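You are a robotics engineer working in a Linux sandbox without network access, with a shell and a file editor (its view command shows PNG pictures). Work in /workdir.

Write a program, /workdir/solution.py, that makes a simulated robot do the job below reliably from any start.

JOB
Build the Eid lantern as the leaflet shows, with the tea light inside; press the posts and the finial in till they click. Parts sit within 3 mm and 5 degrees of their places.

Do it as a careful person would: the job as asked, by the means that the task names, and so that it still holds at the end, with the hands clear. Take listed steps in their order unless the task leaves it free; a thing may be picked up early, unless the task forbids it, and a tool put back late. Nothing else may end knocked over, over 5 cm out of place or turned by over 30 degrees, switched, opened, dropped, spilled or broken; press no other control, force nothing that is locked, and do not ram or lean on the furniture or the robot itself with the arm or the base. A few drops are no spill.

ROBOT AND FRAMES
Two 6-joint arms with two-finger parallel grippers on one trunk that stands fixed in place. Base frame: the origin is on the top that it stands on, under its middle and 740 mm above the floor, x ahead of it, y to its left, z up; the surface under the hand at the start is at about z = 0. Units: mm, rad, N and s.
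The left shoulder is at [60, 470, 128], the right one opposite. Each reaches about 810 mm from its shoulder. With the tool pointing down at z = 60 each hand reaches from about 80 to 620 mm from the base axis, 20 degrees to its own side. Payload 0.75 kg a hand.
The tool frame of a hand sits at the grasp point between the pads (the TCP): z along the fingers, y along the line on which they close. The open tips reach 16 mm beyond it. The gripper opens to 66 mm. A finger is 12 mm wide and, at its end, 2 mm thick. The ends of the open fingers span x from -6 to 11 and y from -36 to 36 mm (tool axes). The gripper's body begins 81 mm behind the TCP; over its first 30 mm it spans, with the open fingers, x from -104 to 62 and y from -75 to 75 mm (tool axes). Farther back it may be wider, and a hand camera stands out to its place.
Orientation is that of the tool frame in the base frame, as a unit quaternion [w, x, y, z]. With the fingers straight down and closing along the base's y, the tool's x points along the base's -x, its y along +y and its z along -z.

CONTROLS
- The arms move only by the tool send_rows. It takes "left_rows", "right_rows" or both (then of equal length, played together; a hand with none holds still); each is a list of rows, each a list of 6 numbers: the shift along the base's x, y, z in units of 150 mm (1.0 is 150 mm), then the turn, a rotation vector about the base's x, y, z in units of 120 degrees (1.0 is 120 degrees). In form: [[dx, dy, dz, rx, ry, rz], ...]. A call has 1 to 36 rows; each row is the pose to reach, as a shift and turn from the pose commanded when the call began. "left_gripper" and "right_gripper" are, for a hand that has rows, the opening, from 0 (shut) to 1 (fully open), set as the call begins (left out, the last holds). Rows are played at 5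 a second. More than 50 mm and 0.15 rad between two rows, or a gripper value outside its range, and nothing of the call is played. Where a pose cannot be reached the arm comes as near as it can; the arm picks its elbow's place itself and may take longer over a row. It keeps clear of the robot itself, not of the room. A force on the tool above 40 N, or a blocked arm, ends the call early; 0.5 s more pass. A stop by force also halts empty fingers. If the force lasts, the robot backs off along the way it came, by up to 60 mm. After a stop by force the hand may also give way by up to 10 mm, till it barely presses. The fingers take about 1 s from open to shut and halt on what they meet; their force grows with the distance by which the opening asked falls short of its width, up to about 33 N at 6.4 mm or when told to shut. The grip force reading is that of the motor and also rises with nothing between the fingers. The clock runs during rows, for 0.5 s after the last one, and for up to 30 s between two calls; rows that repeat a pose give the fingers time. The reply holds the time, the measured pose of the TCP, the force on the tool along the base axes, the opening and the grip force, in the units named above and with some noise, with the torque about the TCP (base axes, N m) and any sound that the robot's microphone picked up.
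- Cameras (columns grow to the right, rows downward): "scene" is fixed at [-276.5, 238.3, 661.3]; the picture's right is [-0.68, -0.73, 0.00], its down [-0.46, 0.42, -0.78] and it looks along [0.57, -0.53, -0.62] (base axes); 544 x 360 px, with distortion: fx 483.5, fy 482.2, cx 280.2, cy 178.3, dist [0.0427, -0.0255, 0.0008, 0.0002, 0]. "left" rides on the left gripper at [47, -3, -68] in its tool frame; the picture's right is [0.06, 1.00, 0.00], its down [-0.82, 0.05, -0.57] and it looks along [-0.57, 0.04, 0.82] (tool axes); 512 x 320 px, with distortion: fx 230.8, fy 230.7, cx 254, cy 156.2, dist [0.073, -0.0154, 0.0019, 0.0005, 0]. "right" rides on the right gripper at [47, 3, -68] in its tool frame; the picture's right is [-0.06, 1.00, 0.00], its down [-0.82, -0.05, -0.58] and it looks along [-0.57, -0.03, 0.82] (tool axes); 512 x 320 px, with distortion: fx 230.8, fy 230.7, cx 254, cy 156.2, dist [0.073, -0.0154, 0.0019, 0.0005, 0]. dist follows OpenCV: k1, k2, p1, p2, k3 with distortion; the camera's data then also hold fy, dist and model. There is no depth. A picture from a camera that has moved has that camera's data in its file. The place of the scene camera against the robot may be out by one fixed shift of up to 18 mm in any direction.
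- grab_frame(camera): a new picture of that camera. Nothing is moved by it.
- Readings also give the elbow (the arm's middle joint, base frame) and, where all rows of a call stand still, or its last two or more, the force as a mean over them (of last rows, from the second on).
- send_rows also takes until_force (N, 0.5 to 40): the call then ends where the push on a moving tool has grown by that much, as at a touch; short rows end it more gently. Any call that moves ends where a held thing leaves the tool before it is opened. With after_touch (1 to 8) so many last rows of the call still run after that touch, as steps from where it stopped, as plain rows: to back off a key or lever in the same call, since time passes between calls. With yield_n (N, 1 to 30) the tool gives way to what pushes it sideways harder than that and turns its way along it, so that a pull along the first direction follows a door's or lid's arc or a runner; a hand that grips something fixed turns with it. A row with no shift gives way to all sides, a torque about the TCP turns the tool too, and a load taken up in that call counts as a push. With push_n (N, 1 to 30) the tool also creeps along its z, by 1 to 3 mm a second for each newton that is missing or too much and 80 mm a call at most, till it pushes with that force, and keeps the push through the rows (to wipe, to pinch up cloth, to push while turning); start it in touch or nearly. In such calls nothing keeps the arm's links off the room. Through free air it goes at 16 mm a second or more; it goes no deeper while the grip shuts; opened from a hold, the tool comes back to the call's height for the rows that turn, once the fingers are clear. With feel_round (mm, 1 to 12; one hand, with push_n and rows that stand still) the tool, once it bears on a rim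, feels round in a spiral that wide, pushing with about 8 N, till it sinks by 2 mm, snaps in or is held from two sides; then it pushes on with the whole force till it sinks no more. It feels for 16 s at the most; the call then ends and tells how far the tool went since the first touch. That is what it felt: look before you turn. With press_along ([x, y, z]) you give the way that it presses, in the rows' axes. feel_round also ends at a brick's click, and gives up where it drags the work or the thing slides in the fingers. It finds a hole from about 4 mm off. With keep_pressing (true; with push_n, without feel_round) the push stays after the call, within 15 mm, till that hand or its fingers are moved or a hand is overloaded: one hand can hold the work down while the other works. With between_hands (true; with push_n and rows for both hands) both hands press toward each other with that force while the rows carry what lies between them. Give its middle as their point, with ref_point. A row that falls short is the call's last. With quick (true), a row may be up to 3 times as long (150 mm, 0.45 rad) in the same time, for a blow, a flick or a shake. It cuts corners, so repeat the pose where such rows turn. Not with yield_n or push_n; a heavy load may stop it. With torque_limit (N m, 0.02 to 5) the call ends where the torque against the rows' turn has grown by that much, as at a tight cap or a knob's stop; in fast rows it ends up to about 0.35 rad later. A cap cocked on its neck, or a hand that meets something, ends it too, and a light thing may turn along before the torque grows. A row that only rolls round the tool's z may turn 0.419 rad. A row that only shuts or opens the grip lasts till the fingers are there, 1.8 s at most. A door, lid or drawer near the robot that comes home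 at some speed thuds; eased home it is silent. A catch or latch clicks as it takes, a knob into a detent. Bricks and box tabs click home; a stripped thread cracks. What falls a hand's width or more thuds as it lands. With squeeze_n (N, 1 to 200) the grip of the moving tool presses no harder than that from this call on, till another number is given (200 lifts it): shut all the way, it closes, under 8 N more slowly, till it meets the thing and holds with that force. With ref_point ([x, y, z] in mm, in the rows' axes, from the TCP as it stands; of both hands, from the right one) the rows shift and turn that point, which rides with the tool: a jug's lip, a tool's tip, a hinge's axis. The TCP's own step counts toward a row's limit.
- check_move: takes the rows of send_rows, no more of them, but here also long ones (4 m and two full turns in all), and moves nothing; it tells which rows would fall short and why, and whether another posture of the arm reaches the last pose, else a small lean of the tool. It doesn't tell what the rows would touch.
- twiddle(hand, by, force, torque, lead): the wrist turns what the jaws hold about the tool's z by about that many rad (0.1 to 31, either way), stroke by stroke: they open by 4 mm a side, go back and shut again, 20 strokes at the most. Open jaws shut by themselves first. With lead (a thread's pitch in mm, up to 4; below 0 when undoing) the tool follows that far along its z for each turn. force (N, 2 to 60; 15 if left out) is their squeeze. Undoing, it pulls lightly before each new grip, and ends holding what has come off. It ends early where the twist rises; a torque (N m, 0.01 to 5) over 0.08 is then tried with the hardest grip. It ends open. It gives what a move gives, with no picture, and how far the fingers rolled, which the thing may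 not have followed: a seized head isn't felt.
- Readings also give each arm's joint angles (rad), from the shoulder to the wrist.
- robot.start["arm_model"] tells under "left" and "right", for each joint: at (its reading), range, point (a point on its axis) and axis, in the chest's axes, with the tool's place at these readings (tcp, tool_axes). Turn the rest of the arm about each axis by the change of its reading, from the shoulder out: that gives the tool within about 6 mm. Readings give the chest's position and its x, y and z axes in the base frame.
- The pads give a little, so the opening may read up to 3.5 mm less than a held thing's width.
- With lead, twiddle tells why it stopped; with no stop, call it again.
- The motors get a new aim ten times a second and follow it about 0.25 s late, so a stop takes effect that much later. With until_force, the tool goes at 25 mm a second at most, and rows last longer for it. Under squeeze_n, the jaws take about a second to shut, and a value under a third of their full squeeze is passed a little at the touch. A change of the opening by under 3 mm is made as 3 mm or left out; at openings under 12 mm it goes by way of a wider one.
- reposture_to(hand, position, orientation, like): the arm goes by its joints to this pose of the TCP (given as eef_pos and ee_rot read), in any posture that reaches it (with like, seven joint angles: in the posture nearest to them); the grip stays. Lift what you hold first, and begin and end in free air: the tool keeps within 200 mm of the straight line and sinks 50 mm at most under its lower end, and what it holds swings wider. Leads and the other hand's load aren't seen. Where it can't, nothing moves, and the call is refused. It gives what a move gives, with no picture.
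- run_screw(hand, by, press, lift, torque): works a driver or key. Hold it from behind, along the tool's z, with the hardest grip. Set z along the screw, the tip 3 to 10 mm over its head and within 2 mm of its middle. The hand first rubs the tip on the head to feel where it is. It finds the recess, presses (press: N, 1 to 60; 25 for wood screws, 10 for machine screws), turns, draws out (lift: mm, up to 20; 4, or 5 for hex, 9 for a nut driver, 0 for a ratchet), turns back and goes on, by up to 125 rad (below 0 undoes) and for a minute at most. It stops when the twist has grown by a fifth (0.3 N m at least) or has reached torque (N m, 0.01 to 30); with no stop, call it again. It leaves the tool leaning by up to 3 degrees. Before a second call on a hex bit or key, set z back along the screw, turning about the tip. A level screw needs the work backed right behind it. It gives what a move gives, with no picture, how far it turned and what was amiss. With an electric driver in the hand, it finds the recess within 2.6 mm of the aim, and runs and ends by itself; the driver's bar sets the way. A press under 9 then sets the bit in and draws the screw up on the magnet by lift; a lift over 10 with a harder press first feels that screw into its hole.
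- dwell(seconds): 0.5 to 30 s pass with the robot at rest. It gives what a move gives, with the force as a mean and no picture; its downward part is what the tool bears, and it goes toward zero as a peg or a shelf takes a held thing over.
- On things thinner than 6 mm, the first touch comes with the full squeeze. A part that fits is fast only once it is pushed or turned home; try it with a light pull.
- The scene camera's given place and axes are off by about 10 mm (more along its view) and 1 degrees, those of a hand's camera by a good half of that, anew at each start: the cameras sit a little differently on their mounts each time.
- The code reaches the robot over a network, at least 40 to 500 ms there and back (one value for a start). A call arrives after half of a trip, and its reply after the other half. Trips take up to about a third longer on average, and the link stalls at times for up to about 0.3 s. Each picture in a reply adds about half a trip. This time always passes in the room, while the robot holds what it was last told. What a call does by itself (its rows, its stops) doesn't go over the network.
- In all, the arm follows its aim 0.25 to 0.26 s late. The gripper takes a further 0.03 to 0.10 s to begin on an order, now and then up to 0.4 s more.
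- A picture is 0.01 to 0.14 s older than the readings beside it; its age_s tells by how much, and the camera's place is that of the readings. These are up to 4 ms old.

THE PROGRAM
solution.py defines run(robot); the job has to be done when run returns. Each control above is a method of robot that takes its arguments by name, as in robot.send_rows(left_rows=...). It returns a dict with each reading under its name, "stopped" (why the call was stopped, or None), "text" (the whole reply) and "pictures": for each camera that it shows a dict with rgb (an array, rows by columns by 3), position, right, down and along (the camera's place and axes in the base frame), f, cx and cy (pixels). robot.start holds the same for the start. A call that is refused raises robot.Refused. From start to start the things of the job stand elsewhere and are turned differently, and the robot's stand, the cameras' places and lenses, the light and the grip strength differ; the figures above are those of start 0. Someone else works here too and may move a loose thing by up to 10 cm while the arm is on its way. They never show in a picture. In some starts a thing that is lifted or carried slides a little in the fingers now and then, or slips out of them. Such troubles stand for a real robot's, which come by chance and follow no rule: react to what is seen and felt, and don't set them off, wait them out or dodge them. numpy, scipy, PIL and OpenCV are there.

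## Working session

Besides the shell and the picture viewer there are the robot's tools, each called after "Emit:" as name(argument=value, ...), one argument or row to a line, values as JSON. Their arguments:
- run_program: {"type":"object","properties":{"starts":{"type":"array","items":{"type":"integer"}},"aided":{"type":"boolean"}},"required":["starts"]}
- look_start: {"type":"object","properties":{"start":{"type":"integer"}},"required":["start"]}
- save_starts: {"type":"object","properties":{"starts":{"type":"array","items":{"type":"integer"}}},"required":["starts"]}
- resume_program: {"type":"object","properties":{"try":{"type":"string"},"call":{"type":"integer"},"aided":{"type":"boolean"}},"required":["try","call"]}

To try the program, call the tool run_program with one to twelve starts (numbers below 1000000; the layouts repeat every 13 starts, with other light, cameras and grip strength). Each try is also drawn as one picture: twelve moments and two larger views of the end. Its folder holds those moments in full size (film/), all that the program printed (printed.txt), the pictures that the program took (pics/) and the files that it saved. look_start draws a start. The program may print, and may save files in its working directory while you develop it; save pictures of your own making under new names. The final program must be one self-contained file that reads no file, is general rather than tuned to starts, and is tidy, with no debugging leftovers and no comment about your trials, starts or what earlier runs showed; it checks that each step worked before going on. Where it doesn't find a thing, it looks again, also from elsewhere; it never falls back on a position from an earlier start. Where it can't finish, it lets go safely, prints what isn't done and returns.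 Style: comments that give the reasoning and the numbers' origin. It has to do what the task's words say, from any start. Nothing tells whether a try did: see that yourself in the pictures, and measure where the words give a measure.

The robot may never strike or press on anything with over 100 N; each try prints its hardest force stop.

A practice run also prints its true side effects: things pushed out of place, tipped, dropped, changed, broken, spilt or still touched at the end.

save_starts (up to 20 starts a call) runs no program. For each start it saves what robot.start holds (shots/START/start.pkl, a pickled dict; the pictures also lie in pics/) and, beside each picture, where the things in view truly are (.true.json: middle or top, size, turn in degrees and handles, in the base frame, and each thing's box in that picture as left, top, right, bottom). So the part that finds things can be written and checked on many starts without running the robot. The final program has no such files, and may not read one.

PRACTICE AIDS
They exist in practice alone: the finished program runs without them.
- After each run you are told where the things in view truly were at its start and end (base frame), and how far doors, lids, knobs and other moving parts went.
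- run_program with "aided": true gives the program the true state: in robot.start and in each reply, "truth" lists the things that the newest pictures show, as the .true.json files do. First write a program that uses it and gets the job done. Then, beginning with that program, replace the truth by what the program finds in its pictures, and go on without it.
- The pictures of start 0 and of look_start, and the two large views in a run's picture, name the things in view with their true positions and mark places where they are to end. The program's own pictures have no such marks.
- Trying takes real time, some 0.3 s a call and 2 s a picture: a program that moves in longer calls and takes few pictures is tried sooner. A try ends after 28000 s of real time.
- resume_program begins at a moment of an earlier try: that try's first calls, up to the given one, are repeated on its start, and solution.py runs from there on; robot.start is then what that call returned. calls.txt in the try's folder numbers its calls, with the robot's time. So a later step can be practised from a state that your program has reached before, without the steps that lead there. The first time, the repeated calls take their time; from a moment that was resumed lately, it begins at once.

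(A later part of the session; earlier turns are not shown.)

```bash
cd /workdir && sed -n 1881,2259p solution.py
```

```text
            if grip is not TEA_LIGHT_GRIP or roomy(0):
                k = self.best(hands, grip.opening, standing,
                              suits=lambda k: roomy(k) and self.free_route(raised(hands[k], 25)))
                if k is not None:
                    return lies[k]
        raise Trouble(f"there is no free spot for the {part.name}")

    def hover(self, seat, a, looks):
        """Bring the held part over its seat by way of some (aside, height) looks. Returns what they miss."""
        for n, (aside, height) in enumerate(looks):
            T = self.over(seat, seat.rim + height, a) @ inv(self.held.pose)
            if aside:
                views = [T @ shift(abs(aside) / 4, aside * share) for share in (1, 0.8, 0.6)]
                self.travel(next((U for U in views if self.arm.joints_for(U) is not None), self.reachable(views[0])))
            elif n:
                self.arm.straight(T, 10)
            else:
                self.travel(T)
            if not n:
                self.jostled(seat.on.root())
            missing = self.see(seat.on, self.held)
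            if missing:
                return missing
        if looks[-1][0]:
            self.travel(self.over(seat, seat.rim + 25, a) @ inv(self.held.pose))
            self.arm.straight(self.over(seat, seat.rim + 10, a) @ inv(self.held.pose), 10)
        return []

    def enter(self, seat, opening, goal, newtons, looks=((0, 22), (0, 9)), ignore=()):
        """Lower the held part to `goal` mm above its seat and press with so many newtons; with none, it has
        to get there freely. It is in once a picture shows it clearly below the rim, or the fingertips down
        on the rim; else it is tried again, also a little aside. Returns the turn that was used."""
        arm, world, part = self.arm, self.world, self.held
        low = part.shape.corners[:, 2].min()
        # How far the pictures may be out: a panel is seen edge-on, and the finial is small and round.
        unsure = (4, 0.3) if part in self.panels else (1.2, 1.2) if part is self.finial else (0.6, 0.6)
        for aside in np.array([(0, 0), (0, 0), (0.4, 1), (-0.4, -1), (1, -0.4), (-1, 0.4), (0, 0)]) * unsure:
            ends = [self.over(seat, seat.rim, a) @ inv(part.pose) for a in seat.turns]
            k = self.best(ends, opening, self.obstacles(ignore), 2.5)
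            if k is None:
                raise Trouble(f"the hand finds no way to bring the {part.name} to its place")
            missing = self.hover(seat, seat.turns[k], looks)
            if seat.on in missing:
                self.search(seat.on.root())
            if missing:
                continue
            tip = apply(part.pose, (0, 0, low))
            for height, give in ((seat.rim + 1.5, 6), (goal, 2.5)):
                freely = arm.funnel(tip, apply(self.over(seat, height + low), (*aside, 0)), 2.5, give)
            if newtons:
                arm.push(tip, newtons)
            world.doubt(part, self.IN_GRIP)
            self.jostled(seat.on.root())
            # From here the roof hides what it is put on.
            self.see(*([part] if part is self.roof else [seat.on, part]))
            height, tips = apply(inv(self.over(seat, 0)) @ arm.tool(), [part.pose[:3, 3], FINGERTIP])[:, 2]
            if (newtons or freely) and (height < max(seat.rim - 3.5, (seat.rim + goal) / 2) or tips < seat.rim + 1.5):
                return seat.turns[k]
            arm.relax()
            arm.straight(raised(arm.tool(), max(seat.rim - height, 0) + 15), 10, free=False)
        raise Trouble(f"the {part.name} does not go into its place")

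    def click(self, seat):
        """Press the held part ever harder till the microphone hears it click, and let go. Returns whether it did.
        The force is taken off slowly, since a jerk can pop the part out again."""
        arm, part = self.arm, self.held
        place = inv(self.world.where(seat.on)) @ self.world.where(part)
        for newtons in range(12, 31, 4):
            if arm.clicks <= self.earlier_clicks:
                arm.push(part.pose[:3, 3], newtons)
        arm.relax(10)
        arm.grip(36)
        clicked = arm.clicks > self.earlier_clicks
        self.let_go(seat.pose if clicked else place, seat.on, 36, self.FAST if clicked else self.DROPPED / 2)
        return clicked

    def way_to_shove(self, part):
        """The tool's pose and its step for pushing a part toward more room with the shut fingertips, or None."""
        arm, T = self.arm, self.world.where(part)
        corners, obstacles = apply(T, part.shape.corners), self.obstacles([part])
        floor = corners[:, 2].min()
        middle = np.r_[(corners.min(0) + corners.max(0))[:2] / 2, floor + 5]
        standing = obstacles[obstacles[:, 2] > floor + 3]

        def room(p):
            """Tall things count as nearer, and so do the ends of the arm's reach and of the area."""
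            away = np.linalg.norm(standing[:, :2] - p[:2], axis=1) - 0.6 * np.minimum(standing[:, 2] - floor, 120)
            return min(away.min(), 480 - np.linalg.norm((p - arm.shoulder)[:2]), *(p[:2] - self.AREA[0] - 40))
        shoves = []
        for way in (about_z(a)[:, 0] for a in ALL_ROUND):
            free = itertools.takewhile(lambda s: part.shape.distance(apply(inv(T), standing - way * s)) > -1.5,
                                       range(10, 81, 10))
            shoves += [(room(middle + way * s), s, way) for s in list(free)[-1:] if s >= 30]
        shoves = [shove for shove in shoves if shove[0] > min(room(middle), 20)]
        tilts = [(lean, 0) for lean in (0, 20, -20, 38, -38)] + [(0, roll) for roll in (20, -20, 42, -42)]
        hands = [aimed(a, lean * DEG, roll * DEG) @ shift(*-FINGERTIP) for a in ALL_ROUND[::2] for lean, roll in tilts]
        for _, length, way in sorted(shoves, key=lambda shove: -shove[0]):
            behind = ((middle - corners) @ way).max() + 12
            starts = [shift(*middle - way * behind) @ hand for hand in hands]

            def suits(k):
                stops = [shift(*way * s) @ starts[k] for s in np.linspace(0, length + 12, 9)]
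                return (all(arm.joints_for(U) is not None and self.clearance(U, standing, 0) > 1 for U in stops)
                        and all(self.may_go_down(U, 4) for U in stops[4::4]))
            k = self.best(starts, 0, standing, 1, suits=suits)
            if k is not None:
                return starts[k], way * (length + 12)
        return None

    def shove(self, part):
        """Push a small part out of a place where the hand can't take it, and find it again."""
        arm, way = self.arm, self.way_to_shove(part)
        if way:
            start, step = way
            self.travel(raised(start, 35), 0)
            middle, before = part.shape.corners.mean(0), part.pose
            self.see(part)
            start = shift(*apply(part.pose, middle) - apply(before, middle)) @ start
            arm.straight(raised(start, 7))
            if not arm.funnel(FINGERTIP, apply(start, FINGERTIP), 3.5):
                # The tips have touched down, and would jam if they were dragged along.
                start = raised(arm.tool(), 3)
                arm.relax()
                arm.straight(start, free=False)
            arm.straight(shift(*step) @ start, 10, free=False)
            self.rise(45)
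        self.search(part)

    def visit(self, part, grip):
        """Whether one of a grip's views shows a part. If they miss what it stands on, too, that is sought first."""
        missing = []
        for _ in range(2):
            if part.on in missing:
                self.search(part.root())
            for aside, height in grip.views:
                views = [self.reachable(raised(T, height) @ shift(y=aside)) for T in grip.poses(self.world.where(part))]
                k = self.best(views, self.arm.opening, self.obstacles(), headroom=0)
                if k is not None:
                    self.travel(views[k])
                    missing = self.see(part.on, part)
                    if not missing:
                        return True
        return False

    def seated(self, part):
        """Whether a part was last seen down in its seat and upright. A near miss leaves it 4 mm high or more."""
        off = inv(self.seats[part].pose) @ part.pose
        near = np.linalg.norm(off[:2, 3]) < 3 and abs(off[2, 3]) < 2.5
        return part.on is self.seats[part].on and near and tilt_of(off) < 3 * DEG

    def sits(self, part, grip):
        if not self.visit(part, grip):
            raise Lost(f"the {part.name} is not seen in its place")
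        return self.seated(part)

    def recover(self, part, grip):
        """Find a lost part. Near its slot in the rack or near its seat, it may have dropped into that;
        a post may also have landed beside the hole, standing on its peg."""
        if self.held:
            # The fingers may have caught it again by a thin end, such as the tea light's flame.
            self.arm.grip(0)
            self.set_down()
        last, self.held = self.world.where(part)[:2, 3], None
        self.world.put(part, self.world.where(part), self.DROPPED)
        self.rise(45)
        for seat in (self.homes.get(part), self.seats[part]):
            if seat and seat.on and np.linalg.norm(self.over(seat, 0)[:2, 3] - last) < 40:
                self.world.put(part, seat.pose, self.DROPPED, seat.on)
                seen = self.visit(part, grip)
                if part in self.posts:
                    beside = [seat.pose @ shift(x, y, PEG_LENGTH) for x in (-9, 0, 9) for y in (-9, 0, 9)]
                    if self.reconsider(self.arm.look(), part, beside, spread([4, 4, 1], [0.5, 0.5, 12])):
                        self.world.put(part, part.pose, self.DROPPED, seat.on)
                        seen = self.visit(part, grip)
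                if seen:
                    return
        self.search(part)


# ---------------------------------------------------------------- the job

class Job(Handling):
    def __init__(self, robot):
        super().__init__(robot)
        self.to_do = self.posts + [self.tea_light] + self.panels + [self.roof, self.finial]

    def plan(self):
        """Every part's seat, in the leaflet's order.

        The hand will stand the finial up pointing square to the green panels, and its wrist can't do
        that along the line from the shoulder. So the purple panels are to face more nearly that way."""
        x, y, _ = abs(apply(inv(self.base.pose), self.arm.shoulder))
        purple = 0.0 if y > x else 90 * DEG
        self.seats = {post: Seat(self.base, socket, QUARTERS, PEG_LENGTH) for post, socket in zip(self.posts, SOCKETS)}
        self.seats[self.tea_light] = Seat(self.base, shift(z=BASE_TOP), QUARTERS, RING_HEIGHT)
        panels = sorted(self.panels, key=lambda panel: panel.shape is not PANELS["purple"])
        for panel, side in zip(panels, purple + QUARTERS[[0, 2, 1, 3]]):
            self.seats[panel] = Seat(self.base, turn(Z * side) @ shift(y=42, z=BASE_TOP), HALVES, POST_LENGTH)
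        self.seats[self.roof] = Seat(self.base, shift(z=POST_TOP - EAVE_DEPTH), QUARTERS, EAVE_DEPTH)
        self.seats[self.finial] = Seat(self.roof, flat(0, 0, purple + 90 * DEG, COLLAR_TOP), HALVES, FINIAL_PEG)

    @property
    def crescent_grip(self):
        return Grip(3, 28, lambda T: crescent_poses(T, yaw_of(self.over(self.seats[self.finial], 0))), True,
                    [(aside, 45) for aside in (95, -95, 70, -70)])

    def free(self, part):
        """Move a small part aside if the hand won't be able to take it once the earlier parts are in.
        Returns whether it is then ready to be taken."""
        if part is self.tea_light and tilt_of(part.pose) > 60 * DEG:
            self.turn_up(part)
            return False
        grip, anyhow = TEA_LIGHT_GRIP, [TEA_LIGHT_ANYHOW]
        if part is self.finial:
            lies_flat = abs(part.pose[2, 0]) < 0.5
            grip, anyhow = FINIAL_GRIP, [FINIAL_ANYHOW, FINIAL_BY_RIM if lies_flat else FINIAL_BY_FACES]
        order = list(self.seats)
        earlier = [t for t in order[:order.index(part)] if t.root() is not self.base]
        coming = [apply(self.over(self.seats[t], 0), t.shape.cloud()) for t in earlier]
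        if self.way_to(part, grip, self.world.where(part), None, earlier, coming) is None:
            self.pick(part, self.first_with_room(part, anyhow, self.ROOMS))
            self.lay(self.free_spot(part.shape.rest, grip, earlier, coming))
        return True

    def stand_up(self, post):
        """Stand a fallen post on its peg. If it has to be taken in a way that won't do for that,
        it is laid down where there is room for a better grip."""
        self.pick(post, self.first_with_room(post, [POST_BY_TOP] + POST_ANYHOW, [1.5]))
        try:
            self.lay(self.free_spot(shift(z=PEG_LENGTH), POST_GRIP))
        except Trouble:
            self.lay(self.free_spot(shift(z=8) @ turn(X * 90 * DEG) @ shift(z=-POST_LENGTH / 2), POST_BY_TOP))

    def turn_up(self, light):
        """Right a tipped tea light. It balances at 65 degrees, so from 53 it sinks onto its foot. Where there is
        no room for the grip that this takes, it is first carried as it lies to where there is."""
        # Between the posts the hand has to be square to the base, so the pads may meet the light askew.
        # Its two rims then hold it like a ball, the better the less askew it is.
        headings = sorted(yaw_of(self.base.pose) + ALL_ROUND, key=lambda a: abs(about_z(a)[:, 1] @ light.pose[:3, 2]))
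        askew = [Grip(38.5, 52, lambda T, a=a: tipped_light_poses(T, a)) for a in headings]
        grip = self.first_with_room(light, [TIPPED_LIGHT_GRIP] + askew, (1.5, 0))
        self.pick(light, grip)
        # It is round, so its x is counted as level.
        T = self.world.where(light)
        light.pose = light.pose @ turn(Z * np.arctan2(-T[2, 0], T[2, 1]))
        if grip in askew:
            self.lay(self.free_spot(tipped(tilt_of(T) / DEG), TIPPED_LIGHT_GRIP))
        else:
            self.lay(self.free_spot(tipped(53), TEA_LIGHT_GRIP))
        self.search(light)

    def set_post(self, post):
        seat = self.seats[post]
        if tilt_of(self.world.where(post)) > 10 * DEG:
            self.stand_up(post)
            return False
        if self.seated(post):
            self.take(post, POST_GRIP)
        else:
            self.pick(post, POST_GRIP, seat)
            self.enter(seat, 36, 5, 8)
        return self.click(seat)

    def set_tea_light(self, light):
        """Square to the base, the hand's body passes between the posts."""
        seat = self.seats[light]
        square_on = Grip(38, 52, lambda T: tea_light_poses(T, yaw_of(self.base.pose) + QUARTERS, height=9))
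        if not self.seated(light):
            if light.on is self.base:
                self.pick(light, square_on, ignore=self.posts)
            elif self.free(light):
                self.pick(light, TEA_LIGHT_GRIP)
            else:
                return False
            # It is round, so it is counted as turned the way that the hand holds it.
            light.pose = light.pose @ turn(Z * -yaw_of(aimed(0) @ light.pose))
            self.enter(seat, 44, 0.5, 3, ignore=self.posts + [self.base])
            self.let_go(seat.pose, self.base, 45, spread([1, 1, 2], [3, 3, 0.01]))
        return self.sits(light, square_on)

    def set_panel(self, panel):
        arm, world, seat = self.arm, self.world, self.seats[panel]
        if not self.seated(panel):
            self.pick(panel, PANEL_GRIP, seat)
            a = self.enter(seat, 2, POST_LENGTH - 14, 0)
            # It goes down till it stands, or till the fingers are about to meet a post.
            posts = np.vstack([apply(world.where(post), POST.cloud()) for post in self.posts])
            lowest = next(h for h in range(0, 200, 2)
                          if self.clearance(self.over(seat, h, a) @ inv(panel.pose), posts, load=False) > 1)
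            arm.funnel(panel.pose[:3, 3], self.over(seat, lowest + 1)[:3, 3], 15, 6)
            # The grooves leave it only its height, and it ends no higher than where it is let go.
            drop = (inv(self.over(seat, 0)) @ world.where(panel))[2, 3]
            self.let_go(seat.pose, self.base, 16, spread([0.3, 0.3, np.clip(drop / 2, 0.7, 3)], [0.2] * 3))
        return self.sits(panel, PANEL_GRIP)

    def set_roof(self, roof):
        """The roof hides the lantern from the hand's camera, so that is looked at from both sides."""
        seat = self.seats[roof]
        if not self.seated(roof):
            self.pick(roof, ROOF_GRIP, seat)
            self.enter(seat, 50, 0, 4, ((110, 35), (-110, 35)))
            self.let_go(seat.pose, self.base, 44, spread([1.5, 1.5, 2.5], [2, 2, 1.5]))
        return self.sits(roof, ROOF_GRIP)

    def set_finial(self, finial):
        """The grip that stands it up holds it from the side, where the wrist gives way under a press.
        So it is only stood in its hole. Then flat pads on the crescent turn it true, and press it from above."""
        seat = self.seats[finial]
        if finial.on is None:
            self.free(finial)
            roughly = Seat(seat.on, seat.pose, np.add.outer(HALVES, np.arange(-30, 31, 15) * DEG).ravel(), seat.rim)
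            self.pick(finial, FINIAL_GRIP, roughly)
            a = self.enter(roughly, 20, 3, 3)
            self.let_go(seat.pose @ flat(0, 0, a, 1), seat.on, 36, spread([0.3, 0.3, 1], [1.5, 1.5, 4]))
        if not self.visit(finial, self.crescent_grip):
            raise Lost("the finial does not stand in its hole")
        self.take(finial, self.crescent_grip)
        return self.click(seat) and self.sits(finial, self.crescent_grip)

    def do(self, step, part, grip):
        """Repeat a step till it works. A part that is lost on the way is found again. After any other trouble
        a held part is put back, to be taken afresh; if that goes on, a small one is pushed to where it lies better."""
        self.earlier_clicks, troubles, last = self.arm.clicks, 0, None
        for _ in range(16):
            try:
                if isinstance(last, Lost):
                    self.recover(part, grip)
                elif self.held:
                    self.put_back()
                elif last and troubles > 1 and part is not self.roof and part.on is None:
                    self.shove(part)
                last = None
                if step(part):
                    return
            except Lost as loss:
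                last = loss
            except Trouble as trouble:
                last, troubles = trouble, troubles + 1
                if troubles == 6:
                    raise
        raise Trouble(f"the {part.name} does not stay in its place")

    def make_room(self):
        """Where this fails, it is tried again when the part's turn has come."""
        for part, grip in ((self.tea_light, TEA_LIGHT_GRIP), (self.finial, FINIAL_GRIP)):
            with contextlib.suppress(Trouble):
                self.do(self.free, part, grip)

    def assemble(self):
        steps = {POST: (self.set_post, POST_GRIP), TEA_LIGHT: (self.set_tea_light, TEA_LIGHT_GRIP),
                 ROOF: (self.set_roof, ROOF_GRIP), FINIAL: (self.set_finial, self.crescent_grip)}
        for part in [part for part in self.seats if part in self.to_do]:
            step, grip = steps.get(part.shape, (self.set_panel, PANEL_GRIP))
            self.do(step, part, grip)
            self.to_do.remove(part)

    def withdraw(self):
        """Take the hand away. What it still holds is put back, or else set down where it is."""
            if self.held:
                self.put_back()
        with contextlib.suppress(Trouble, Lost):
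            self.set_down()
        self.held = None
        with contextlib.suppress(Trouble):
            self.rise(80)


def run(robot):
    job = Job(robot)
    try:
        job.survey()
        job.plan()
        job.make_room()
        job.assemble()
        print("The lantern is built.")
    except Exception as trouble:  # whatever it was, the hand must not be left holding or pressing
        print(f"Stopped: {trouble}. Not in place: {', '.join(part.name for part in job.to_do)}.")
    job.withdraw()
```

Emit:
run_program(
  starts=[9001,9002,9003,9004,9005,9006,9007,9008,9009,9010,9011,9012],
)

```text
start 9001: the program ran to its end; ended at 596 s after 511 calls; force stops 0; side effects: none; picture: runs/090_start9001/film.png
truly, at the start (base frame, mm): lantern base middle [274.0, -146.0, 11.0], turned 178.0 degrees; green lantern panel middle [318.0, 32.0, 57.0], turned -89.0 degrees; purple lantern panel middle [284.0, 31.0, 57.0], turned -89.0 degrees; purple lantern panel middle [216.0, 31.0, 57.0], turned -89.0 degrees; green lantern panel middle [250.0, 31.0, 57.0], turned -89.0 degrees; battery tea light middle [409.0, -83.0, 18.0], turned -82.0 degrees; lantern roof middle [350.0, -438.0, 37.0], turned -121.0 degrees; lantern post middle [110.0, 57.0, 65.0], turned -89.0 degrees; lantern post middle [111.0, 1.0, 65.0], turned -89.0 degrees; lantern post middle [165.0, 58.0, 65.0], turned -89.0 degrees; lantern post middle [166.0, 2.0, 65.0], turned -89.0 degrees; crescent finial middle [94.0, -329.0, 9.0], turned 139.0 degrees; lantern parts board middle [272.0, -367.0, 10.0], turned -68.0 degrees; lantern leaflet middle [560.0, -200.0, 133.0], turned -92.0 degrees; green t-shirt middle [254.0, 258.0, 23.0], its own corners (two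 of the hem, then the upper outer ends) [[165.0, 238.0, 2.0], [235.0, 179.0, 15.0], [309.0, 170.0, 11.0], [219.0, 359.0, 1.0]], the middle of its top edge [361.0, 225.0, 14.0], 24% lying open
truly, at the end (base frame, mm): lantern base middle [274.0, -147.0, 11.0], turned 178.0 degrees; purple lantern panel middle [275.0, -105.0, 67.0], turned 178.0 degrees; green lantern panel middle [232.0, -145.0, 67.0], turned -92.0 degrees; lantern roof middle [273.0, -147.0, 142.0], turned -2.0 degrees; lantern post middle [230.0, -188.0, 62.0], turned -92.0 degrees; lantern post middle [233.0, -104.0, 62.0], turned -92.0 degrees; lantern post middle [317.0, -106.0, 62.0], turned -92.0 degrees; crescent finial middle [273.0, -147.0, 186.0], turned -93.0 degrees; green t-shirt middle [254.0, 258.0, 23.0], its own corners (two of the hem, then the upper outer ends) [[165.0, 238.0, 2.0], [235.0, 179.0, 15.0], [309.0, 170.0, 11.0], [219.0, 359.0, 1.0]], the middle of its top edge [361.0, 225.0, 14.0], 24% lying open; lantern parts rack middle [205.0, 30.0, 11.0], turned -89.0 degrees; lantern parts board middle [272.0, -367.0, 10.0], turned -68.0 degrees
The lantern is built.

start 9002: the program ran to its end; ended at 622 s after 391 calls; force stops 0; side effects: none; picture: runs/090_start9002/film.png
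truly, at the start (base frame, mm): lantern base middle [338.0, -187.0, 11.0], turned -96.0 degrees; green lantern panel middle [402.0, 19.0, 57.0], turned -95.0 degrees; purple lantern panel middle [368.0, 22.0, 57.0], turned -95.0 degrees; purple lantern panel middle [300.0, 28.0, 57.0], turned -95.0 degrees; green lantern panel middle [334.0, 25.0, 57.0], turned -95.0 degrees; battery tea light middle [145.0, -158.0, 18.0], turned 165.0 degrees; lantern roof middle [319.0, -487.0, 37.0], turned -119.0 degrees; lantern post middle [198.0, 65.0, 65.0], turned -95.0 degrees; lantern post middle [193.0, 10.0, 65.0], turned -95.0 degrees; lantern post middle [252.0, 60.0, 65.0], turned -95.0 degrees; lantern post middle [247.0, 5.0, 65.0], turned -95.0 degrees; crescent finial middle [353.0, -372.0, 17.0], turned -174.0 degrees; lantern parts board middle [280.0, -383.0, 10.0], turned -113.0 degrees; green t-shirt middle [304.0, 258.0, 23.0], its own corners (two of the hem, then the upper outer ends) [[215.0, 238.0, 2.0], [285.0, 179.0, 15.0], [359.0, 170.0, 11.0], [269.0, 359.0, 1.0]], the middle of its top edge [411.0, 225.0, 14.0], 24% lying open; lantern leaflet middle [587.0, -235.0, 133.0], turned -90.0 degrees
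truly, at the end (base frame, mm): lantern base middle [331.0, -191.0, 11.0], turned -95.0 degrees; purple lantern panel middle [335.0, -149.0, 67.0], turned 175.0 degrees; green lantern panel middle [289.0, -187.0, 67.0], turned -95.0 degrees; lantern roof middle [331.0, -191.0, 142.0], turned -5.0 degrees; lantern post middle [285.0, -230.0, 62.0], turned -95.0 degrees; lantern post middle [292.0, -146.0, 62.0], turned -96.0 degrees; lantern post middle [376.0, -153.0, 62.0], turned -95.0 degrees; crescent finial middle [331.0, -190.0, 186.0], turned -95.0 degrees; green t-shirt middle [304.0, 258.0, 23.0], its own corners (two of the hem, then the upper outer ends) [[215.0, 238.0, 2.0], [285.0, 179.0, 15.0], [359.0, 170.0, 11.0], [269.0, 359.0, 1.0]], the middle of its top edge [411.0, 225.0, 14.0], 24% lying open; lantern parts rack middle [289.0, 27.0, 11.0], turned -95.0 degrees; lantern parts board middle [280.0, -383.0, 10.0], turned -113.0 degrees; lantern leaflet middle [587.0, -235.0, 133.0], turned -90.0 degrees
The lantern is built.

start 9003: the program ran to its end; ended at 684 s after 421 calls; force stops 0; side effects: none; picture: runs/090_start9003/film.png
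truly, at the start (base frame, mm): lantern base middle [372.0, -252.0, 11.0], turned 140.0 degrees; green lantern panel middle [381.0, -18.0, 57.0], turned -94.0 degrees; purple lantern panel middle [347.0, -16.0, 57.0], turned -94.0 degrees; purple lantern panel middle [279.0, -11.0, 57.0], turned -94.0 degrees; green lantern panel middle [313.0, -13.0, 57.0], turned -94.0 degrees; battery tea light middle [127.0, -339.0, 18.0], turned 2.0 degrees; lantern roof middle [384.0, -474.0, 39.0], turned 73.0 degrees; lantern post middle [175.0, 24.0, 65.0], turned -94.0 degrees; lantern post middle [172.0, -32.0, 65.0], turned -94.0 degrees; lantern post middle [230.0, 20.0, 65.0], turned -94.0 degrees; lantern post middle [226.0, -36.0, 65.0], turned -94.0 degrees; crescent finial middle [233.0, -281.0, 9.0], turned -175.0 degrees; lantern parts board middle [313.0, -444.0, 10.0], turned -92.0 degrees; lantern leaflet middle [584.0, -268.0, 133.0], turned -91.0 degrees; green t-shirt middle [304.0, 208.0, 23.0], its own corners (two of the hem, then the upper outer ends) [[215.0, 188.0, 2.0], [285.0, 129.0, 15.0], [359.0, 120.0, 11.0], [269.0, 309.0, 1.0]], the middle of its top edge [411.0, 175.0, 14.0], 24% lying open
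truly, at the end (base frame, mm): lantern base middle [367.0, -253.0, 11.0], turned 139.0 degrees; purple lantern panel middle [395.0, -221.0, 67.0], turned 139.0 degrees; green lantern panel middle [336.0, -225.0, 67.0], turned -131.0 degrees; lantern roof middle [366.0, -253.0, 142.0], turned 138.0 degrees; lantern post middle [308.0, -257.0, 62.0], turned -132.0 degrees; lantern post middle [364.0, -194.0, 62.0], turned -132.0 degrees; lantern post middle [427.0, -250.0, 62.0], turned -132.0 degrees; crescent finial middle [366.0, -253.0, 186.0], turned -132.0 degrees; green t-shirt middle [304.0, 208.0, 23.0], its own corners (two of the hem, then the upper outer ends) [[215.0, 188.0, 2.0], [285.0, 129.0, 15.0], [359.0, 120.0, 11.0], [269.0, 309.0, 1.0]], the middle of its top edge [411.0, 175.0, 14.0], 24% lying open; lantern parts rack middle [268.0, -11.0, 11.0], turned -94.0 degrees; lantern leaflet middle [584.0, -268.0, 133.0], turned -91.0 degrees; lantern parts board middle [313.0, -444.0, 10.0], turned -92.0 degrees
The lantern is built.

start 9004: the program ran to its end; ended at 348 s after 195 calls; force stops 0; side effects: none; picture: runs/090_start9004/film.png
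truly, at the start (base frame, mm): lantern base middle [281.0, -224.0, 11.0], turned -102.0 degrees; green lantern panel middle [381.0, -55.0, 57.0], turned -106.0 degrees; purple lantern panel middle [348.0, -45.0, 57.0], turned -106.0 degrees; purple lantern panel middle [283.0, -26.0, 57.0], turned -106.0 degrees; green lantern panel middle [316.0, -35.0, 57.0], turned -106.0 degrees; battery tea light middle [397.0, -202.0, 18.0], turned -54.0 degrees; lantern roof middle [386.0, -456.0, 37.0], turned 0.0 degrees; lantern post middle [190.0, 31.0, 65.0], turned -106.0 degrees; lantern post middle [174.0, -23.0, 65.0], turned -106.0 degrees; lantern post middle [242.0, 16.0, 65.0], turned -106.0 degrees; lantern post middle [226.0, -38.0, 65.0], turned -106.0 degrees; crescent finial middle [459.0, -276.0, 9.0], turned 101.0 degrees; green t-shirt middle [304.0, 208.0, 23.0], its own corners (two of the hem, then the upper outer ends) [[215.0, 188.0, 2.0], [285.0, 129.0, 15.0], [359.0, 120.0, 11.0], [269.0, 309.0, 1.0]], the middle of its top edge [411.0, 175.0, 14.0], 24% lying open; lantern parts board middle [295.0, -395.0, 10.0], turned -96.0 degrees; lantern leaflet middle [605.0, -221.0, 133.0], turned -90.0 degrees; lantern parts rack middle [273.0, -23.0, 11.0], turned -106.0 degrees
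truly, at the end (base frame, mm): lantern base middle [279.0, -227.0, 11.0], turned -102.0 degrees; green lantern panel middle [380.0, -54.0, 56.0], turned -107.0 degrees; purple lantern panel middle [347.0, -44.0, 56.0], turned -107.0 degrees; purple lantern panel middle [283.0, -24.0, 57.0], turned -107.0 degrees; green lantern panel middle [316.0, -34.0, 57.0], turned -107.0 degrees; battery tea light middle [276.0, -259.0, 39.0], turned -34.0 degrees; lantern roof middle [386.0, -457.0, 37.0], turned 0.0 degrees; lantern post middle [229.0, -260.0, 62.0], turned -102.0 degrees; lantern post middle [246.0, -178.0, 62.0], turned -102.0 degrees; lantern post middle [311.0, -277.0, 62.0], turned -102.0 degrees; lantern post middle [328.0, -194.0, 62.0], turned -101.0 degrees; crescent finial middle [289.0, -380.0, 17.0], turned 23.0 degrees; lantern parts board middle [295.0, -395.0, 10.0], turned -96.0 degrees; lantern parts rack middle [273.0, -21.0, 11.0], turned -107.0 degrees; green t-shirt middle [304.0, 208.0, 23.0], its own corners (two of the hem, then the upper outer ends) [[215.0, 188.0, 2.0], [285.0, 129.0, 15.0], [359.0, 120.0, 11.0], [269.0, 309.0, 1.0]], the middle of its top edge [411.0, 175.0, 14.0], 24% lying open; lantern leaflet middle [605.0, -221.0, 133.0], turned -90.0 degrees
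Stopped: the hand finds no way to take the tea light. Not in place: tea light, purple panel, green panel, purple panel, green panel, roof, finial.

start 9005: the program ran to its end; ended at 663 s after 384 calls; force stops 0; side effects: none; picture: runs/090_start9005/film.png
truly, at the start (base frame, mm): lantern base middle [367.0, -228.0, 11.0], turned 6.0 degrees; green lantern panel middle [350.0, -14.0, 57.0], turned -79.0 degrees; purple lantern panel middle [317.0, -20.0, 57.0], turned -79.0 degrees; purple lantern panel middle [250.0, -34.0, 57.0], turned -79.0 degrees; green lantern panel middle [283.0, -27.0, 57.0], turned -79.0 degrees; battery tea light middle [239.0, -374.0, 26.0], turned 86.0 degrees; lantern roof middle [387.0, -434.0, 39.0], turned 162.0 degrees; lantern post middle [141.0, -27.0, 65.0], turned -79.0 degrees; lantern post middle [152.0, -82.0, 65.0], turned -79.0 degrees; lantern post middle [195.0, -16.0, 65.0], turned -79.0 degrees; lantern post middle [206.0, -71.0, 65.0], turned -79.0 degrees; crescent finial middle [270.0, -523.0, 9.0], turned 141.0 degrees; lantern parts board middle [280.0, -409.0, 10.0], turned -90.0 degrees; green t-shirt middle [304.0, 208.0, 23.0], its own corners (two of the hem, then the upper outer ends) [[215.0, 188.0, 2.0], [285.0, 129.0, 15.0], [359.0, 120.0, 11.0], [269.0, 309.0, 1.0]], the middle of its top edge [411.0, 175.0, 14.0], 24% lying open; lantern leaflet middle [619.0, -220.0, 133.0], turned -90.0 degrees; lantern parts rack middle [240.0, -36.0, 11.0], turned -79.0 degrees
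truly, at the end (base frame, mm): lantern base middle [363.0, -230.0, 11.0], turned 1.0 degrees; green lantern panel middle [362.0, -188.0, 67.0], turned -179.0 degrees; purple lantern panel middle [321.0, -231.0, 67.0], turned -89.0 degrees; lantern roof middle [363.0, -229.0, 142.0], turned -179.0 degrees; lantern post middle [322.0, -273.0, 62.0], turned -179.0 degrees; lantern post middle [320.0, -189.0, 62.0], turned -179.0 degrees; lantern post middle [404.0, -187.0, 62.0], turned -179.0 degrees; crescent finial middle [363.0, -229.0, 186.0], turned -179.0 degrees; green t-shirt middle [304.0, 208.0, 23.0], its own corners (two of the hem, then the upper outer ends) [[215.0, 188.0, 2.0], [285.0, 129.0, 15.0], [359.0, 120.0, 11.0], [269.0, 309.0, 1.0]], the middle of its top edge [411.0, 175.0, 14.0], 24% lying open; lantern parts rack middle [240.0, -36.0, 11.0], turned -79.0 degrees; lantern leaflet middle [619.0, -220.0, 133.0], turned -90.0 degrees; lantern parts board middle [280.0, -409.0, 10.0], turned -90.0 degrees
The lantern is built.

start 9006: the program ran to its end; ended at 535 s after 382 calls; force stops 0; side effects: none; picture: runs/090_start9006/film.png
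truly, at the start (base frame, mm): lantern base middle [386.0, -207.0, 11.0], turned 75.0 degrees; green lantern panel middle [336.0, 7.0, 57.0], turned -85.0 degrees; purple lantern panel middle [302.0, 5.0, 57.0], turned -85.0 degrees; purple lantern panel middle [234.0, -1.0, 57.0], turned -85.0 degrees; green lantern panel middle [268.0, 2.0, 57.0], turned -85.0 degrees; battery tea light middle [246.0, -347.0, 26.0], turned -134.0 degrees; lantern roof middle [190.0, -162.0, 31.0], turned 107.0 degrees; lantern post middle [126.0, 19.0, 65.0], turned -85.0 degrees; lantern post middle [131.0, -37.0, 65.0], turned -85.0 degrees; lantern post middle [181.0, 23.0, 65.0], turned -85.0 degrees; lantern post middle [186.0, -33.0, 65.0], turned -85.0 degrees; crescent finial middle [424.0, -365.0, 9.0], turned -32.0 degrees; lantern parts rack middle [223.0, -2.0, 11.0], turned -85.0 degrees; lantern parts board middle [286.0, -376.0, 10.0], turned -88.0 degrees; lantern leaflet middle [571.0, -110.0, 133.0], turned -90.0 degrees; green t-shirt middle [254.0, 258.0, 23.0], its own corners (two of the hem, then the upper outer ends) [[165.0, 238.0, 2.0], [235.0, 179.0, 15.0], [309.0, 170.0, 11.0], [219.0, 359.0, 1.0]], the middle of its top edge [361.0, 225.0, 14.0], 24% lying open
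truly, at the end (base frame, mm): lantern base middle [381.0, -211.0, 11.0], turned 76.0 degrees; green lantern panel middle [422.0, -221.0, 67.0], turned -104.0 degrees; purple lantern panel middle [392.0, -170.0, 67.0], turned 166.0 degrees; green lantern panel middle [340.0, -201.0, 67.0], turned -104.0 degrees; lantern roof middle [380.0, -212.0, 142.0], turned 76.0 degrees; lantern post middle [330.0, -241.0, 62.0], turned -104.0 degrees; lantern post middle [350.0, -160.0, 62.0], turned -104.0 degrees; lantern post middle [432.0, -181.0, 62.0], turned -104.0 degrees; crescent finial middle [380.0, -212.0, 186.0], turned 76.0 degrees; green t-shirt middle [254.0, 258.0, 23.0], its own corners (two of the hem, then the upper outer ends) [[165.0, 238.0, 2.0], [235.0, 179.0, 15.0], [309.0, 170.0, 11.0], [219.0, 359.0, 1.0]], the middle of its top edge [361.0, 225.0, 14.0], 24% lying open; lantern parts rack middle [223.0, -4.0, 11.0], turned -85.0 degrees; lantern leaflet middle [571.0, -110.0, 133.0], turned -90.0 degrees; lantern parts board middle [286.0, -376.0, 10.0], turned -88.0 degrees
The lantern is built.

start 9007: the program ran to its end; ended at 640 s after 416 calls; force stops 0; side effects: none; picture: runs/090_start9007/film.png
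truly, at the start (base frame, mm): lantern base middle [402.0, -250.0, 11.0], turned -7.0 degrees; green lantern panel middle [415.0, -57.0, 57.0], turned -91.0 degrees; purple lantern panel middle [382.0, -57.0, 57.0], turned -91.0 degrees; purple lantern panel middle [314.0, -56.0, 57.0], turned -91.0 degrees; green lantern panel middle [348.0, -57.0, 57.0], turned -91.0 degrees; battery tea light middle [409.0, -365.0, 26.0], turned -110.0 degrees; lantern roof middle [167.0, -213.0, 31.0], turned -14.0 degrees; lantern post middle [208.0, -27.0, 65.0], turned -91.0 degrees; lantern post middle [207.0, -83.0, 65.0], turned -91.0 degrees; lantern post middle [263.0, -27.0, 65.0], turned -91.0 degrees; lantern post middle [262.0, -83.0, 65.0], turned -91.0 degrees; crescent finial middle [373.0, -458.0, 17.0], turned 154.0 degrees; lantern parts board middle [308.0, -423.0, 10.0], turned -94.0 degrees; lantern leaflet middle [604.0, -239.0, 133.0], turned -90.0 degrees; green t-shirt middle [304.0, 208.0, 23.0], its own corners (two of the hem, then the upper outer ends) [[215.0, 188.0, 2.0], [285.0, 129.0, 15.0], [359.0, 120.0, 11.0], [269.0, 309.0, 1.0]], the middle of its top edge [411.0, 175.0, 14.0], 24% lying open; lantern parts rack middle [303.0, -56.0, 11.0], turned -91.0 degrees
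truly, at the end (base frame, mm): lantern base middle [385.0, -261.0, 11.0], turned -8.0 degrees; green lantern panel middle [391.0, -219.0, 67.0], turned 172.0 degrees; purple lantern panel middle [343.0, -255.0, 67.0], turned -98.0 degrees; lantern roof middle [384.0, -261.0, 142.0], turned -98.0 degrees; lantern post middle [337.0, -297.0, 62.0], turned 172.0 degrees; lantern post middle [349.0, -213.0, 62.0], turned -100.0 degrees; lantern post middle [432.0, -225.0, 62.0], turned 172.0 degrees; crescent finial middle [384.0, -261.0, 186.0], turned -8.0 degrees; green t-shirt middle [304.0, 208.0, 23.0], its own corners (two of the hem, then the upper outer ends) [[215.0, 188.0, 2.0], [285.0, 129.0, 15.0], [359.0, 120.0, 11.0], [269.0, 309.0, 1.0]], the middle of its top edge [411.0, 175.0, 14.0], 24% lying open; lantern leaflet middle [604.0, -239.0, 133.0], turned -90.0 degrees; lantern parts rack middle [303.0, -56.0, 11.0], turned -91.0 degrees; lantern parts board middle [310.0, -424.0, 10.0], turned -94.0 degrees
The lantern is built.

start 9008: the program ran to its end; ended at 685 s after 482 calls; force stops 0; side effects: none; picture: runs/090_start9008/film.png
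truly, at the start (base frame, mm): lantern base middle [285.0, -191.0, 11.0], turned 174.0 degrees; green lantern panel middle [417.0, -26.0, 57.0], turned -101.0 degrees; purple lantern panel middle [384.0, -19.0, 57.0], turned -101.0 degrees; purple lantern panel middle [317.0, -6.0, 57.0], turned -101.0 degrees; green lantern panel middle [350.0, -12.0, 57.0], turned -101.0 degrees; battery tea light middle [93.0, -231.0, 18.0], turned -60.0 degrees; lantern roof middle [327.0, -416.0, 39.0], turned -116.0 degrees; lantern post middle [219.0, 42.0, 65.0], turned -101.0 degrees; lantern post middle [208.0, -13.0, 65.0], turned -101.0 degrees; lantern post middle [273.0, 32.0, 65.0], turned -101.0 degrees; lantern post middle [262.0, -23.0, 65.0], turned -101.0 degrees; crescent finial middle [392.0, -230.0, 9.0], turned 143.0 degrees; lantern parts rack middle [306.0, -4.0, 11.0], turned -101.0 degrees; lantern parts board middle [311.0, -390.0, 10.0], turned -88.0 degrees; green t-shirt middle [254.0, 258.0, 23.0], its own corners (two of the hem, then the upper outer ends) [[165.0, 238.0, 2.0], [235.0, 179.0, 15.0], [309.0, 170.0, 11.0], [219.0, 359.0, 1.0]], the middle of its top edge [361.0, 225.0, 14.0], 24% lying open; lantern leaflet middle [569.0, -170.0, 133.0], turned -90.0 degrees
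truly, at the end (base frame, mm): lantern base middle [280.0, -194.0, 11.0], turned 176.0 degrees; green lantern panel middle [322.0, -196.0, 67.0], turned -93.0 degrees; purple lantern panel middle [277.0, -235.0, 67.0], turned 176.0 degrees; purple lantern panel middle [283.0, -151.0, 67.0], turned 176.0 degrees; green lantern panel middle [238.0, -190.0, 67.0], turned -93.0 degrees; lantern roof middle [281.0, -194.0, 142.0], turned -3.0 degrees; lantern post middle [235.0, -233.0, 62.0], turned -94.0 degrees; lantern post middle [241.0, -149.0, 62.0], turned -95.0 degrees; lantern post middle [319.0, -239.0, 62.0], turned -93.0 degrees; lantern post middle [325.0, -155.0, 62.0], turned -94.0 degrees; crescent finial middle [281.0, -193.0, 186.0], turned -94.0 degrees; green t-shirt middle [254.0, 258.0, 23.0], its own corners (two of the hem, then the upper outer ends) [[165.0, 238.0, 2.0], [235.0, 179.0, 15.0], [309.0, 170.0, 11.0], [219.0, 359.0, 1.0]], the middle of its top edge [361.0, 225.0, 14.0], 24% lying open; lantern parts rack middle [306.0, -4.0, 11.0], turned -101.0 degrees; lantern parts board middle [311.0, -390.0, 10.0], turned -88.0 degrees
The lantern is built.

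start 9009: the program ran to its end; ended at 624 s after 433 calls; force stops 0; side effects: none; picture: runs/090_start9009/film.png
truly, at the start (base frame, mm): lantern base middle [360.0, -145.0, 11.0], turned -20.0 degrees; green lantern panel middle [330.0, 8.0, 57.0], turned -94.0 degrees; purple lantern panel middle [296.0, 11.0, 57.0], turned -94.0 degrees; purple lantern panel middle [228.0, 16.0, 57.0], turned -94.0 degrees; green lantern panel middle [262.0, 14.0, 57.0], turned -94.0 degrees; battery tea light middle [132.0, -168.0, 18.0], turned -154.0 degrees; lantern roof middle [305.0, -445.0, 37.0], turned -145.0 degrees; lantern post middle [125.0, 53.0, 65.0], turned -94.0 degrees; lantern post middle [121.0, -3.0, 65.0], turned -94.0 degrees; lantern post middle [180.0, 48.0, 65.0], turned -94.0 degrees; lantern post middle [176.0, -8.0, 65.0], turned -94.0 degrees; crescent finial middle [378.0, -265.0, 9.0], turned 87.0 degrees; lantern parts rack middle [218.0, 17.0, 11.0], turned -94.0 degrees; green t-shirt middle [254.0, 258.0, 23.0], its own corners (two of the hem, then the upper outer ends) [[165.0, 238.0, 2.0], [235.0, 179.0, 15.0], [309.0, 170.0, 11.0], [219.0, 359.0, 1.0]], the middle of its top edge [361.0, 225.0, 14.0], 24% lying open; lantern parts board middle [282.0, -347.0, 10.0], turned -95.0 degrees; lantern leaflet middle [569.0, -170.0, 133.0], turned -90.0 degrees
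truly, at the end (base frame, mm): lantern base middle [355.0, -150.0, 11.0], turned -21.0 degrees; green lantern panel middle [395.0, -164.0, 67.0], turned -111.0 degrees; purple lantern panel middle [341.0, -189.0, 67.0], turned 159.0 degrees; purple lantern panel middle [371.0, -110.0, 67.0], turned 159.0 degrees; green lantern panel middle [316.0, -134.0, 67.0], turned -111.0 degrees; lantern roof middle [355.0, -150.0, 142.0], turned -111.0 degrees; lantern post middle [301.0, -174.0, 62.0], turned -111.0 degrees; lantern post middle [331.0, -95.0, 62.0], turned -111.0 degrees; lantern post middle [410.0, -125.0, 62.0], turned -111.0 degrees; crescent finial middle [355.0, -150.0, 186.0], turned 68.0 degrees; green t-shirt middle [254.0, 258.0, 23.0], its own corners (two of the hem, then the upper outer ends) [[165.0, 238.0, 2.0], [235.0, 179.0, 15.0], [309.0, 170.0, 11.0], [219.0, 359.0, 1.0]], the middle of its top edge [361.0, 225.0, 14.0], 24% lying open; lantern parts rack middle [218.0, 17.0, 11.0], turned -94.0 degrees; lantern leaflet middle [569.0, -170.0, 133.0], turned -90.0 degrees; lantern parts board middle [283.0, -346.0, 10.0], turned -94.0 degrees
The lantern is built.

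start 9010: the program ran to its end; ended at 554 s after 395 calls; force stops 0; side effects: none; picture: runs/090_start9010/film.png
truly, at the start (base frame, mm): lantern base middle [344.0, -171.0, 11.0], turned -43.0 degrees; green lantern panel middle [431.0, 12.0, 57.0], turned -87.0 degrees; purple lantern panel middle [397.0, 10.0, 57.0], turned -87.0 degrees; purple lantern panel middle [329.0, 5.0, 57.0], turned -87.0 degrees; green lantern panel middle [363.0, 7.0, 57.0], turned -87.0 degrees; battery tea light middle [475.0, -136.0, 18.0], turned -58.0 degrees; lantern roof middle [409.0, -403.0, 37.0], turned -2.0 degrees; lantern post middle [222.0, 27.0, 65.0], turned -87.0 degrees; lantern post middle [225.0, -29.0, 65.0], turned -87.0 degrees; lantern post middle [277.0, 30.0, 65.0], turned -87.0 degrees; lantern post middle [280.0, -26.0, 65.0], turned -87.0 degrees; crescent finial middle [302.0, -471.0, 17.0], turned 158.0 degrees; green t-shirt middle [304.0, 208.0, 23.0], its own corners (two of the hem, then the upper outer ends) [[215.0, 188.0, 2.0], [285.0, 129.0, 15.0], [359.0, 120.0, 11.0], [269.0, 309.0, 1.0]], the middle of its top edge [411.0, 175.0, 14.0], 24% lying open; lantern parts board middle [288.0, -455.0, 10.0], turned -88.0 degrees; lantern leaflet middle [618.0, -236.0, 133.0], turned -90.0 degrees; lantern parts rack middle [318.0, 5.0, 11.0], turned -87.0 degrees
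truly, at the end (base frame, mm): lantern base middle [337.0, -176.0, 11.0], turned -44.0 degrees; purple lantern panel middle [366.0, -145.0, 67.0], turned 136.0 degrees; green lantern panel middle [308.0, -146.0, 67.0], turned -134.0 degrees; lantern roof middle [338.0, -176.0, 142.0], turned 46.0 degrees; lantern post middle [278.0, -177.0, 62.0], turned -134.0 degrees; lantern post middle [336.0, -116.0, 62.0], turned -133.0 degrees; lantern post middle [397.0, -175.0, 62.0], turned -134.0 degrees; crescent finial middle [338.0, -176.0, 186.0], turned -135.0 degrees; green t-shirt middle [304.0, 208.0, 23.0], its own corners (two of the hem, then the upper outer ends) [[215.0, 188.0, 2.0], [285.0, 129.0, 15.0], [359.0, 120.0, 11.0], [269.0, 309.0, 1.0]], the middle of its top edge [411.0, 175.0, 14.0], 24% lying open; lantern leaflet middle [618.0, -236.0, 133.0], turned -90.0 degrees; lantern parts board middle [289.0, -455.0, 10.0], turned -88.0 degrees; lantern parts rack middle [318.0, 4.0, 11.0], turned -86.0 degrees
The lantern is built.

start 9011: the program ran to its end; ended at 622 s after 402 calls; force stops 0; side effects: none; picture: runs/090_start9011/film.png
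truly, at the start (base frame, mm): lantern base middle [330.0, -213.0, 11.0], turned 171.0 degrees; green lantern panel middle [420.0, 38.0, 57.0], turned -67.0 degrees; purple lantern panel middle [389.0, 25.0, 57.0], turned -67.0 degrees; purple lantern panel middle [326.0, -2.0, 57.0], turned -67.0 degrees; green lantern panel middle [357.0, 11.0, 57.0], turned -67.0 degrees; battery tea light middle [229.0, -354.0, 26.0], turned -151.0 degrees; lantern roof middle [423.0, -448.0, 39.0], turned 1.0 degrees; lantern post middle [218.0, -18.0, 65.0], turned -67.0 degrees; lantern post middle [240.0, -69.0, 65.0], turned -67.0 degrees; lantern post middle [269.0, 4.0, 65.0], turned -67.0 degrees; lantern post middle [290.0, -48.0, 65.0], turned -67.0 degrees; crescent finial middle [151.0, -272.0, 9.0], turned 148.0 degrees; lantern parts board middle [321.0, -439.0, 10.0], turned -98.0 degrees; green t-shirt middle [304.0, 208.0, 23.0], its own corners (two of the hem, then the upper outer ends) [[215.0, 188.0, 2.0], [285.0, 129.0, 15.0], [359.0, 120.0, 11.0], [269.0, 309.0, 1.0]], the middle of its top edge [411.0, 175.0, 14.0], 24% lying open; lantern leaflet middle [619.0, -220.0, 133.0], turned -90.0 degrees
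truly, at the end (base frame, mm): lantern base middle [327.0, -217.0, 11.0], turned 172.0 degrees; purple lantern panel middle [333.0, -175.0, 67.0], turned 172.0 degrees; green lantern panel middle [285.0, -211.0, 67.0], turned -99.0 degrees; lantern roof middle [328.0, -217.0, 142.0], turned 82.0 degrees; lantern post middle [279.0, -252.0, 62.0], turned -8.0 degrees; lantern post middle [291.0, -169.0, 62.0], turned -9.0 degrees; lantern post middle [374.0, -181.0, 62.0], turned -8.0 degrees; crescent finial middle [328.0, -217.0, 186.0], turned 82.0 degrees; green t-shirt middle [304.0, 208.0, 23.0], its own corners (two of the hem, then the upper outer ends) [[215.0, 188.0, 2.0], [285.0, 129.0, 15.0], [359.0, 120.0, 11.0], [269.0, 309.0, 1.0]], the middle of its top edge [411.0, 175.0, 14.0], 24% lying open; lantern parts rack middle [315.0, -8.0, 11.0], turned -67.0 degrees; lantern parts board middle [321.0, -439.0, 10.0], turned -98.0 degrees
The lantern is built.

start 9012: the program ran to its end; ended at 580 s after 410 calls; force stops 0; side effects: none; picture: runs/090_start9012/film.png
truly, at the start (base frame, mm): lantern base middle [425.0, -204.0, 11.0], turned 83.0 degrees; green lantern panel middle [356.0, 36.0, 57.0], turned -66.0 degrees; purple lantern panel middle [325.0, 22.0, 57.0], turned -66.0 degrees; purple lantern panel middle [263.0, -6.0, 57.0], turned -66.0 degrees; green lantern panel middle [294.0, 8.0, 57.0], turned -66.0 degrees; battery tea light middle [200.0, -520.0, 18.0], turned -153.0 degrees; lantern roof middle [191.0, -316.0, 37.0], turned -117.0 degrees; lantern post middle [155.0, -24.0, 65.0], turned -66.0 degrees; lantern post middle [178.0, -75.0, 65.0], turned -66.0 degrees; lantern post middle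 [205.0, -1.0, 65.0], turned -66.0 degrees; lantern post middle [228.0, -52.0, 65.0], turned -66.0 degrees; crescent finial middle [311.0, -223.0, 9.0], turned -28.0 degrees; lantern parts rack middle [253.0, -10.0, 11.0], turned -66.0 degrees; lantern parts board middle [289.0, -397.0, 10.0], turned -93.0 degrees; green t-shirt middle [304.0, 208.0, 23.0], its own corners (two of the hem, then the upper outer ends) [[215.0, 188.0, 2.0], [285.0, 129.0, 15.0], [359.0, 120.0, 11.0], [269.0, 309.0, 1.0]], the middle of its top edge [411.0, 175.0, 14.0], 24% lying open; lantern leaflet middle [619.0, -220.0, 133.0], turned -90.0 degrees
truly, at the end (base frame, mm): lantern base middle [421.0, -202.0, 11.0], turned 85.0 degrees; green lantern panel middle [425.0, -160.0, 67.0], turned 175.0 degrees; purple lantern panel middle [464.0, -205.0, 67.0], turned -95.0 degrees; purple lantern panel middle [380.0, -198.0, 67.0], turned -95.0 degrees; green lantern panel middle [418.0, -244.0, 67.0], turned 175.0 degrees; lantern roof middle [421.0, -203.0, 142.0], turned 175.0 degrees; lantern post middle [376.0, -240.0, 62.0], turned 175.0 degrees; lantern post middle [383.0, -157.0, 62.0], turned -95.0 degrees; lantern post middle [460.0, -248.0, 62.0], turned 175.0 degrees; lantern post middle [467.0, -164.0, 62.0], turned -95.0 degrees; crescent finial middle [422.0, -203.0, 186.0], turned 175.0 degrees; green t-shirt middle [304.0, 208.0, 23.0], its own corners (two of the hem, then the upper outer ends) [[215.0, 188.0, 2.0], [285.0, 129.0, 15.0], [359.0, 120.0, 11.0], [269.0, 309.0, 1.0]], the middle of its top edge [411.0, 175.0, 14.0], 24% lying open; lantern leaflet middle [619.0, -220.0, 133.0], turned -90.0 degrees; lantern parts board middle [289.0, -397.0, 10.0],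 turned -93.0 degrees
The lantern is built.
```

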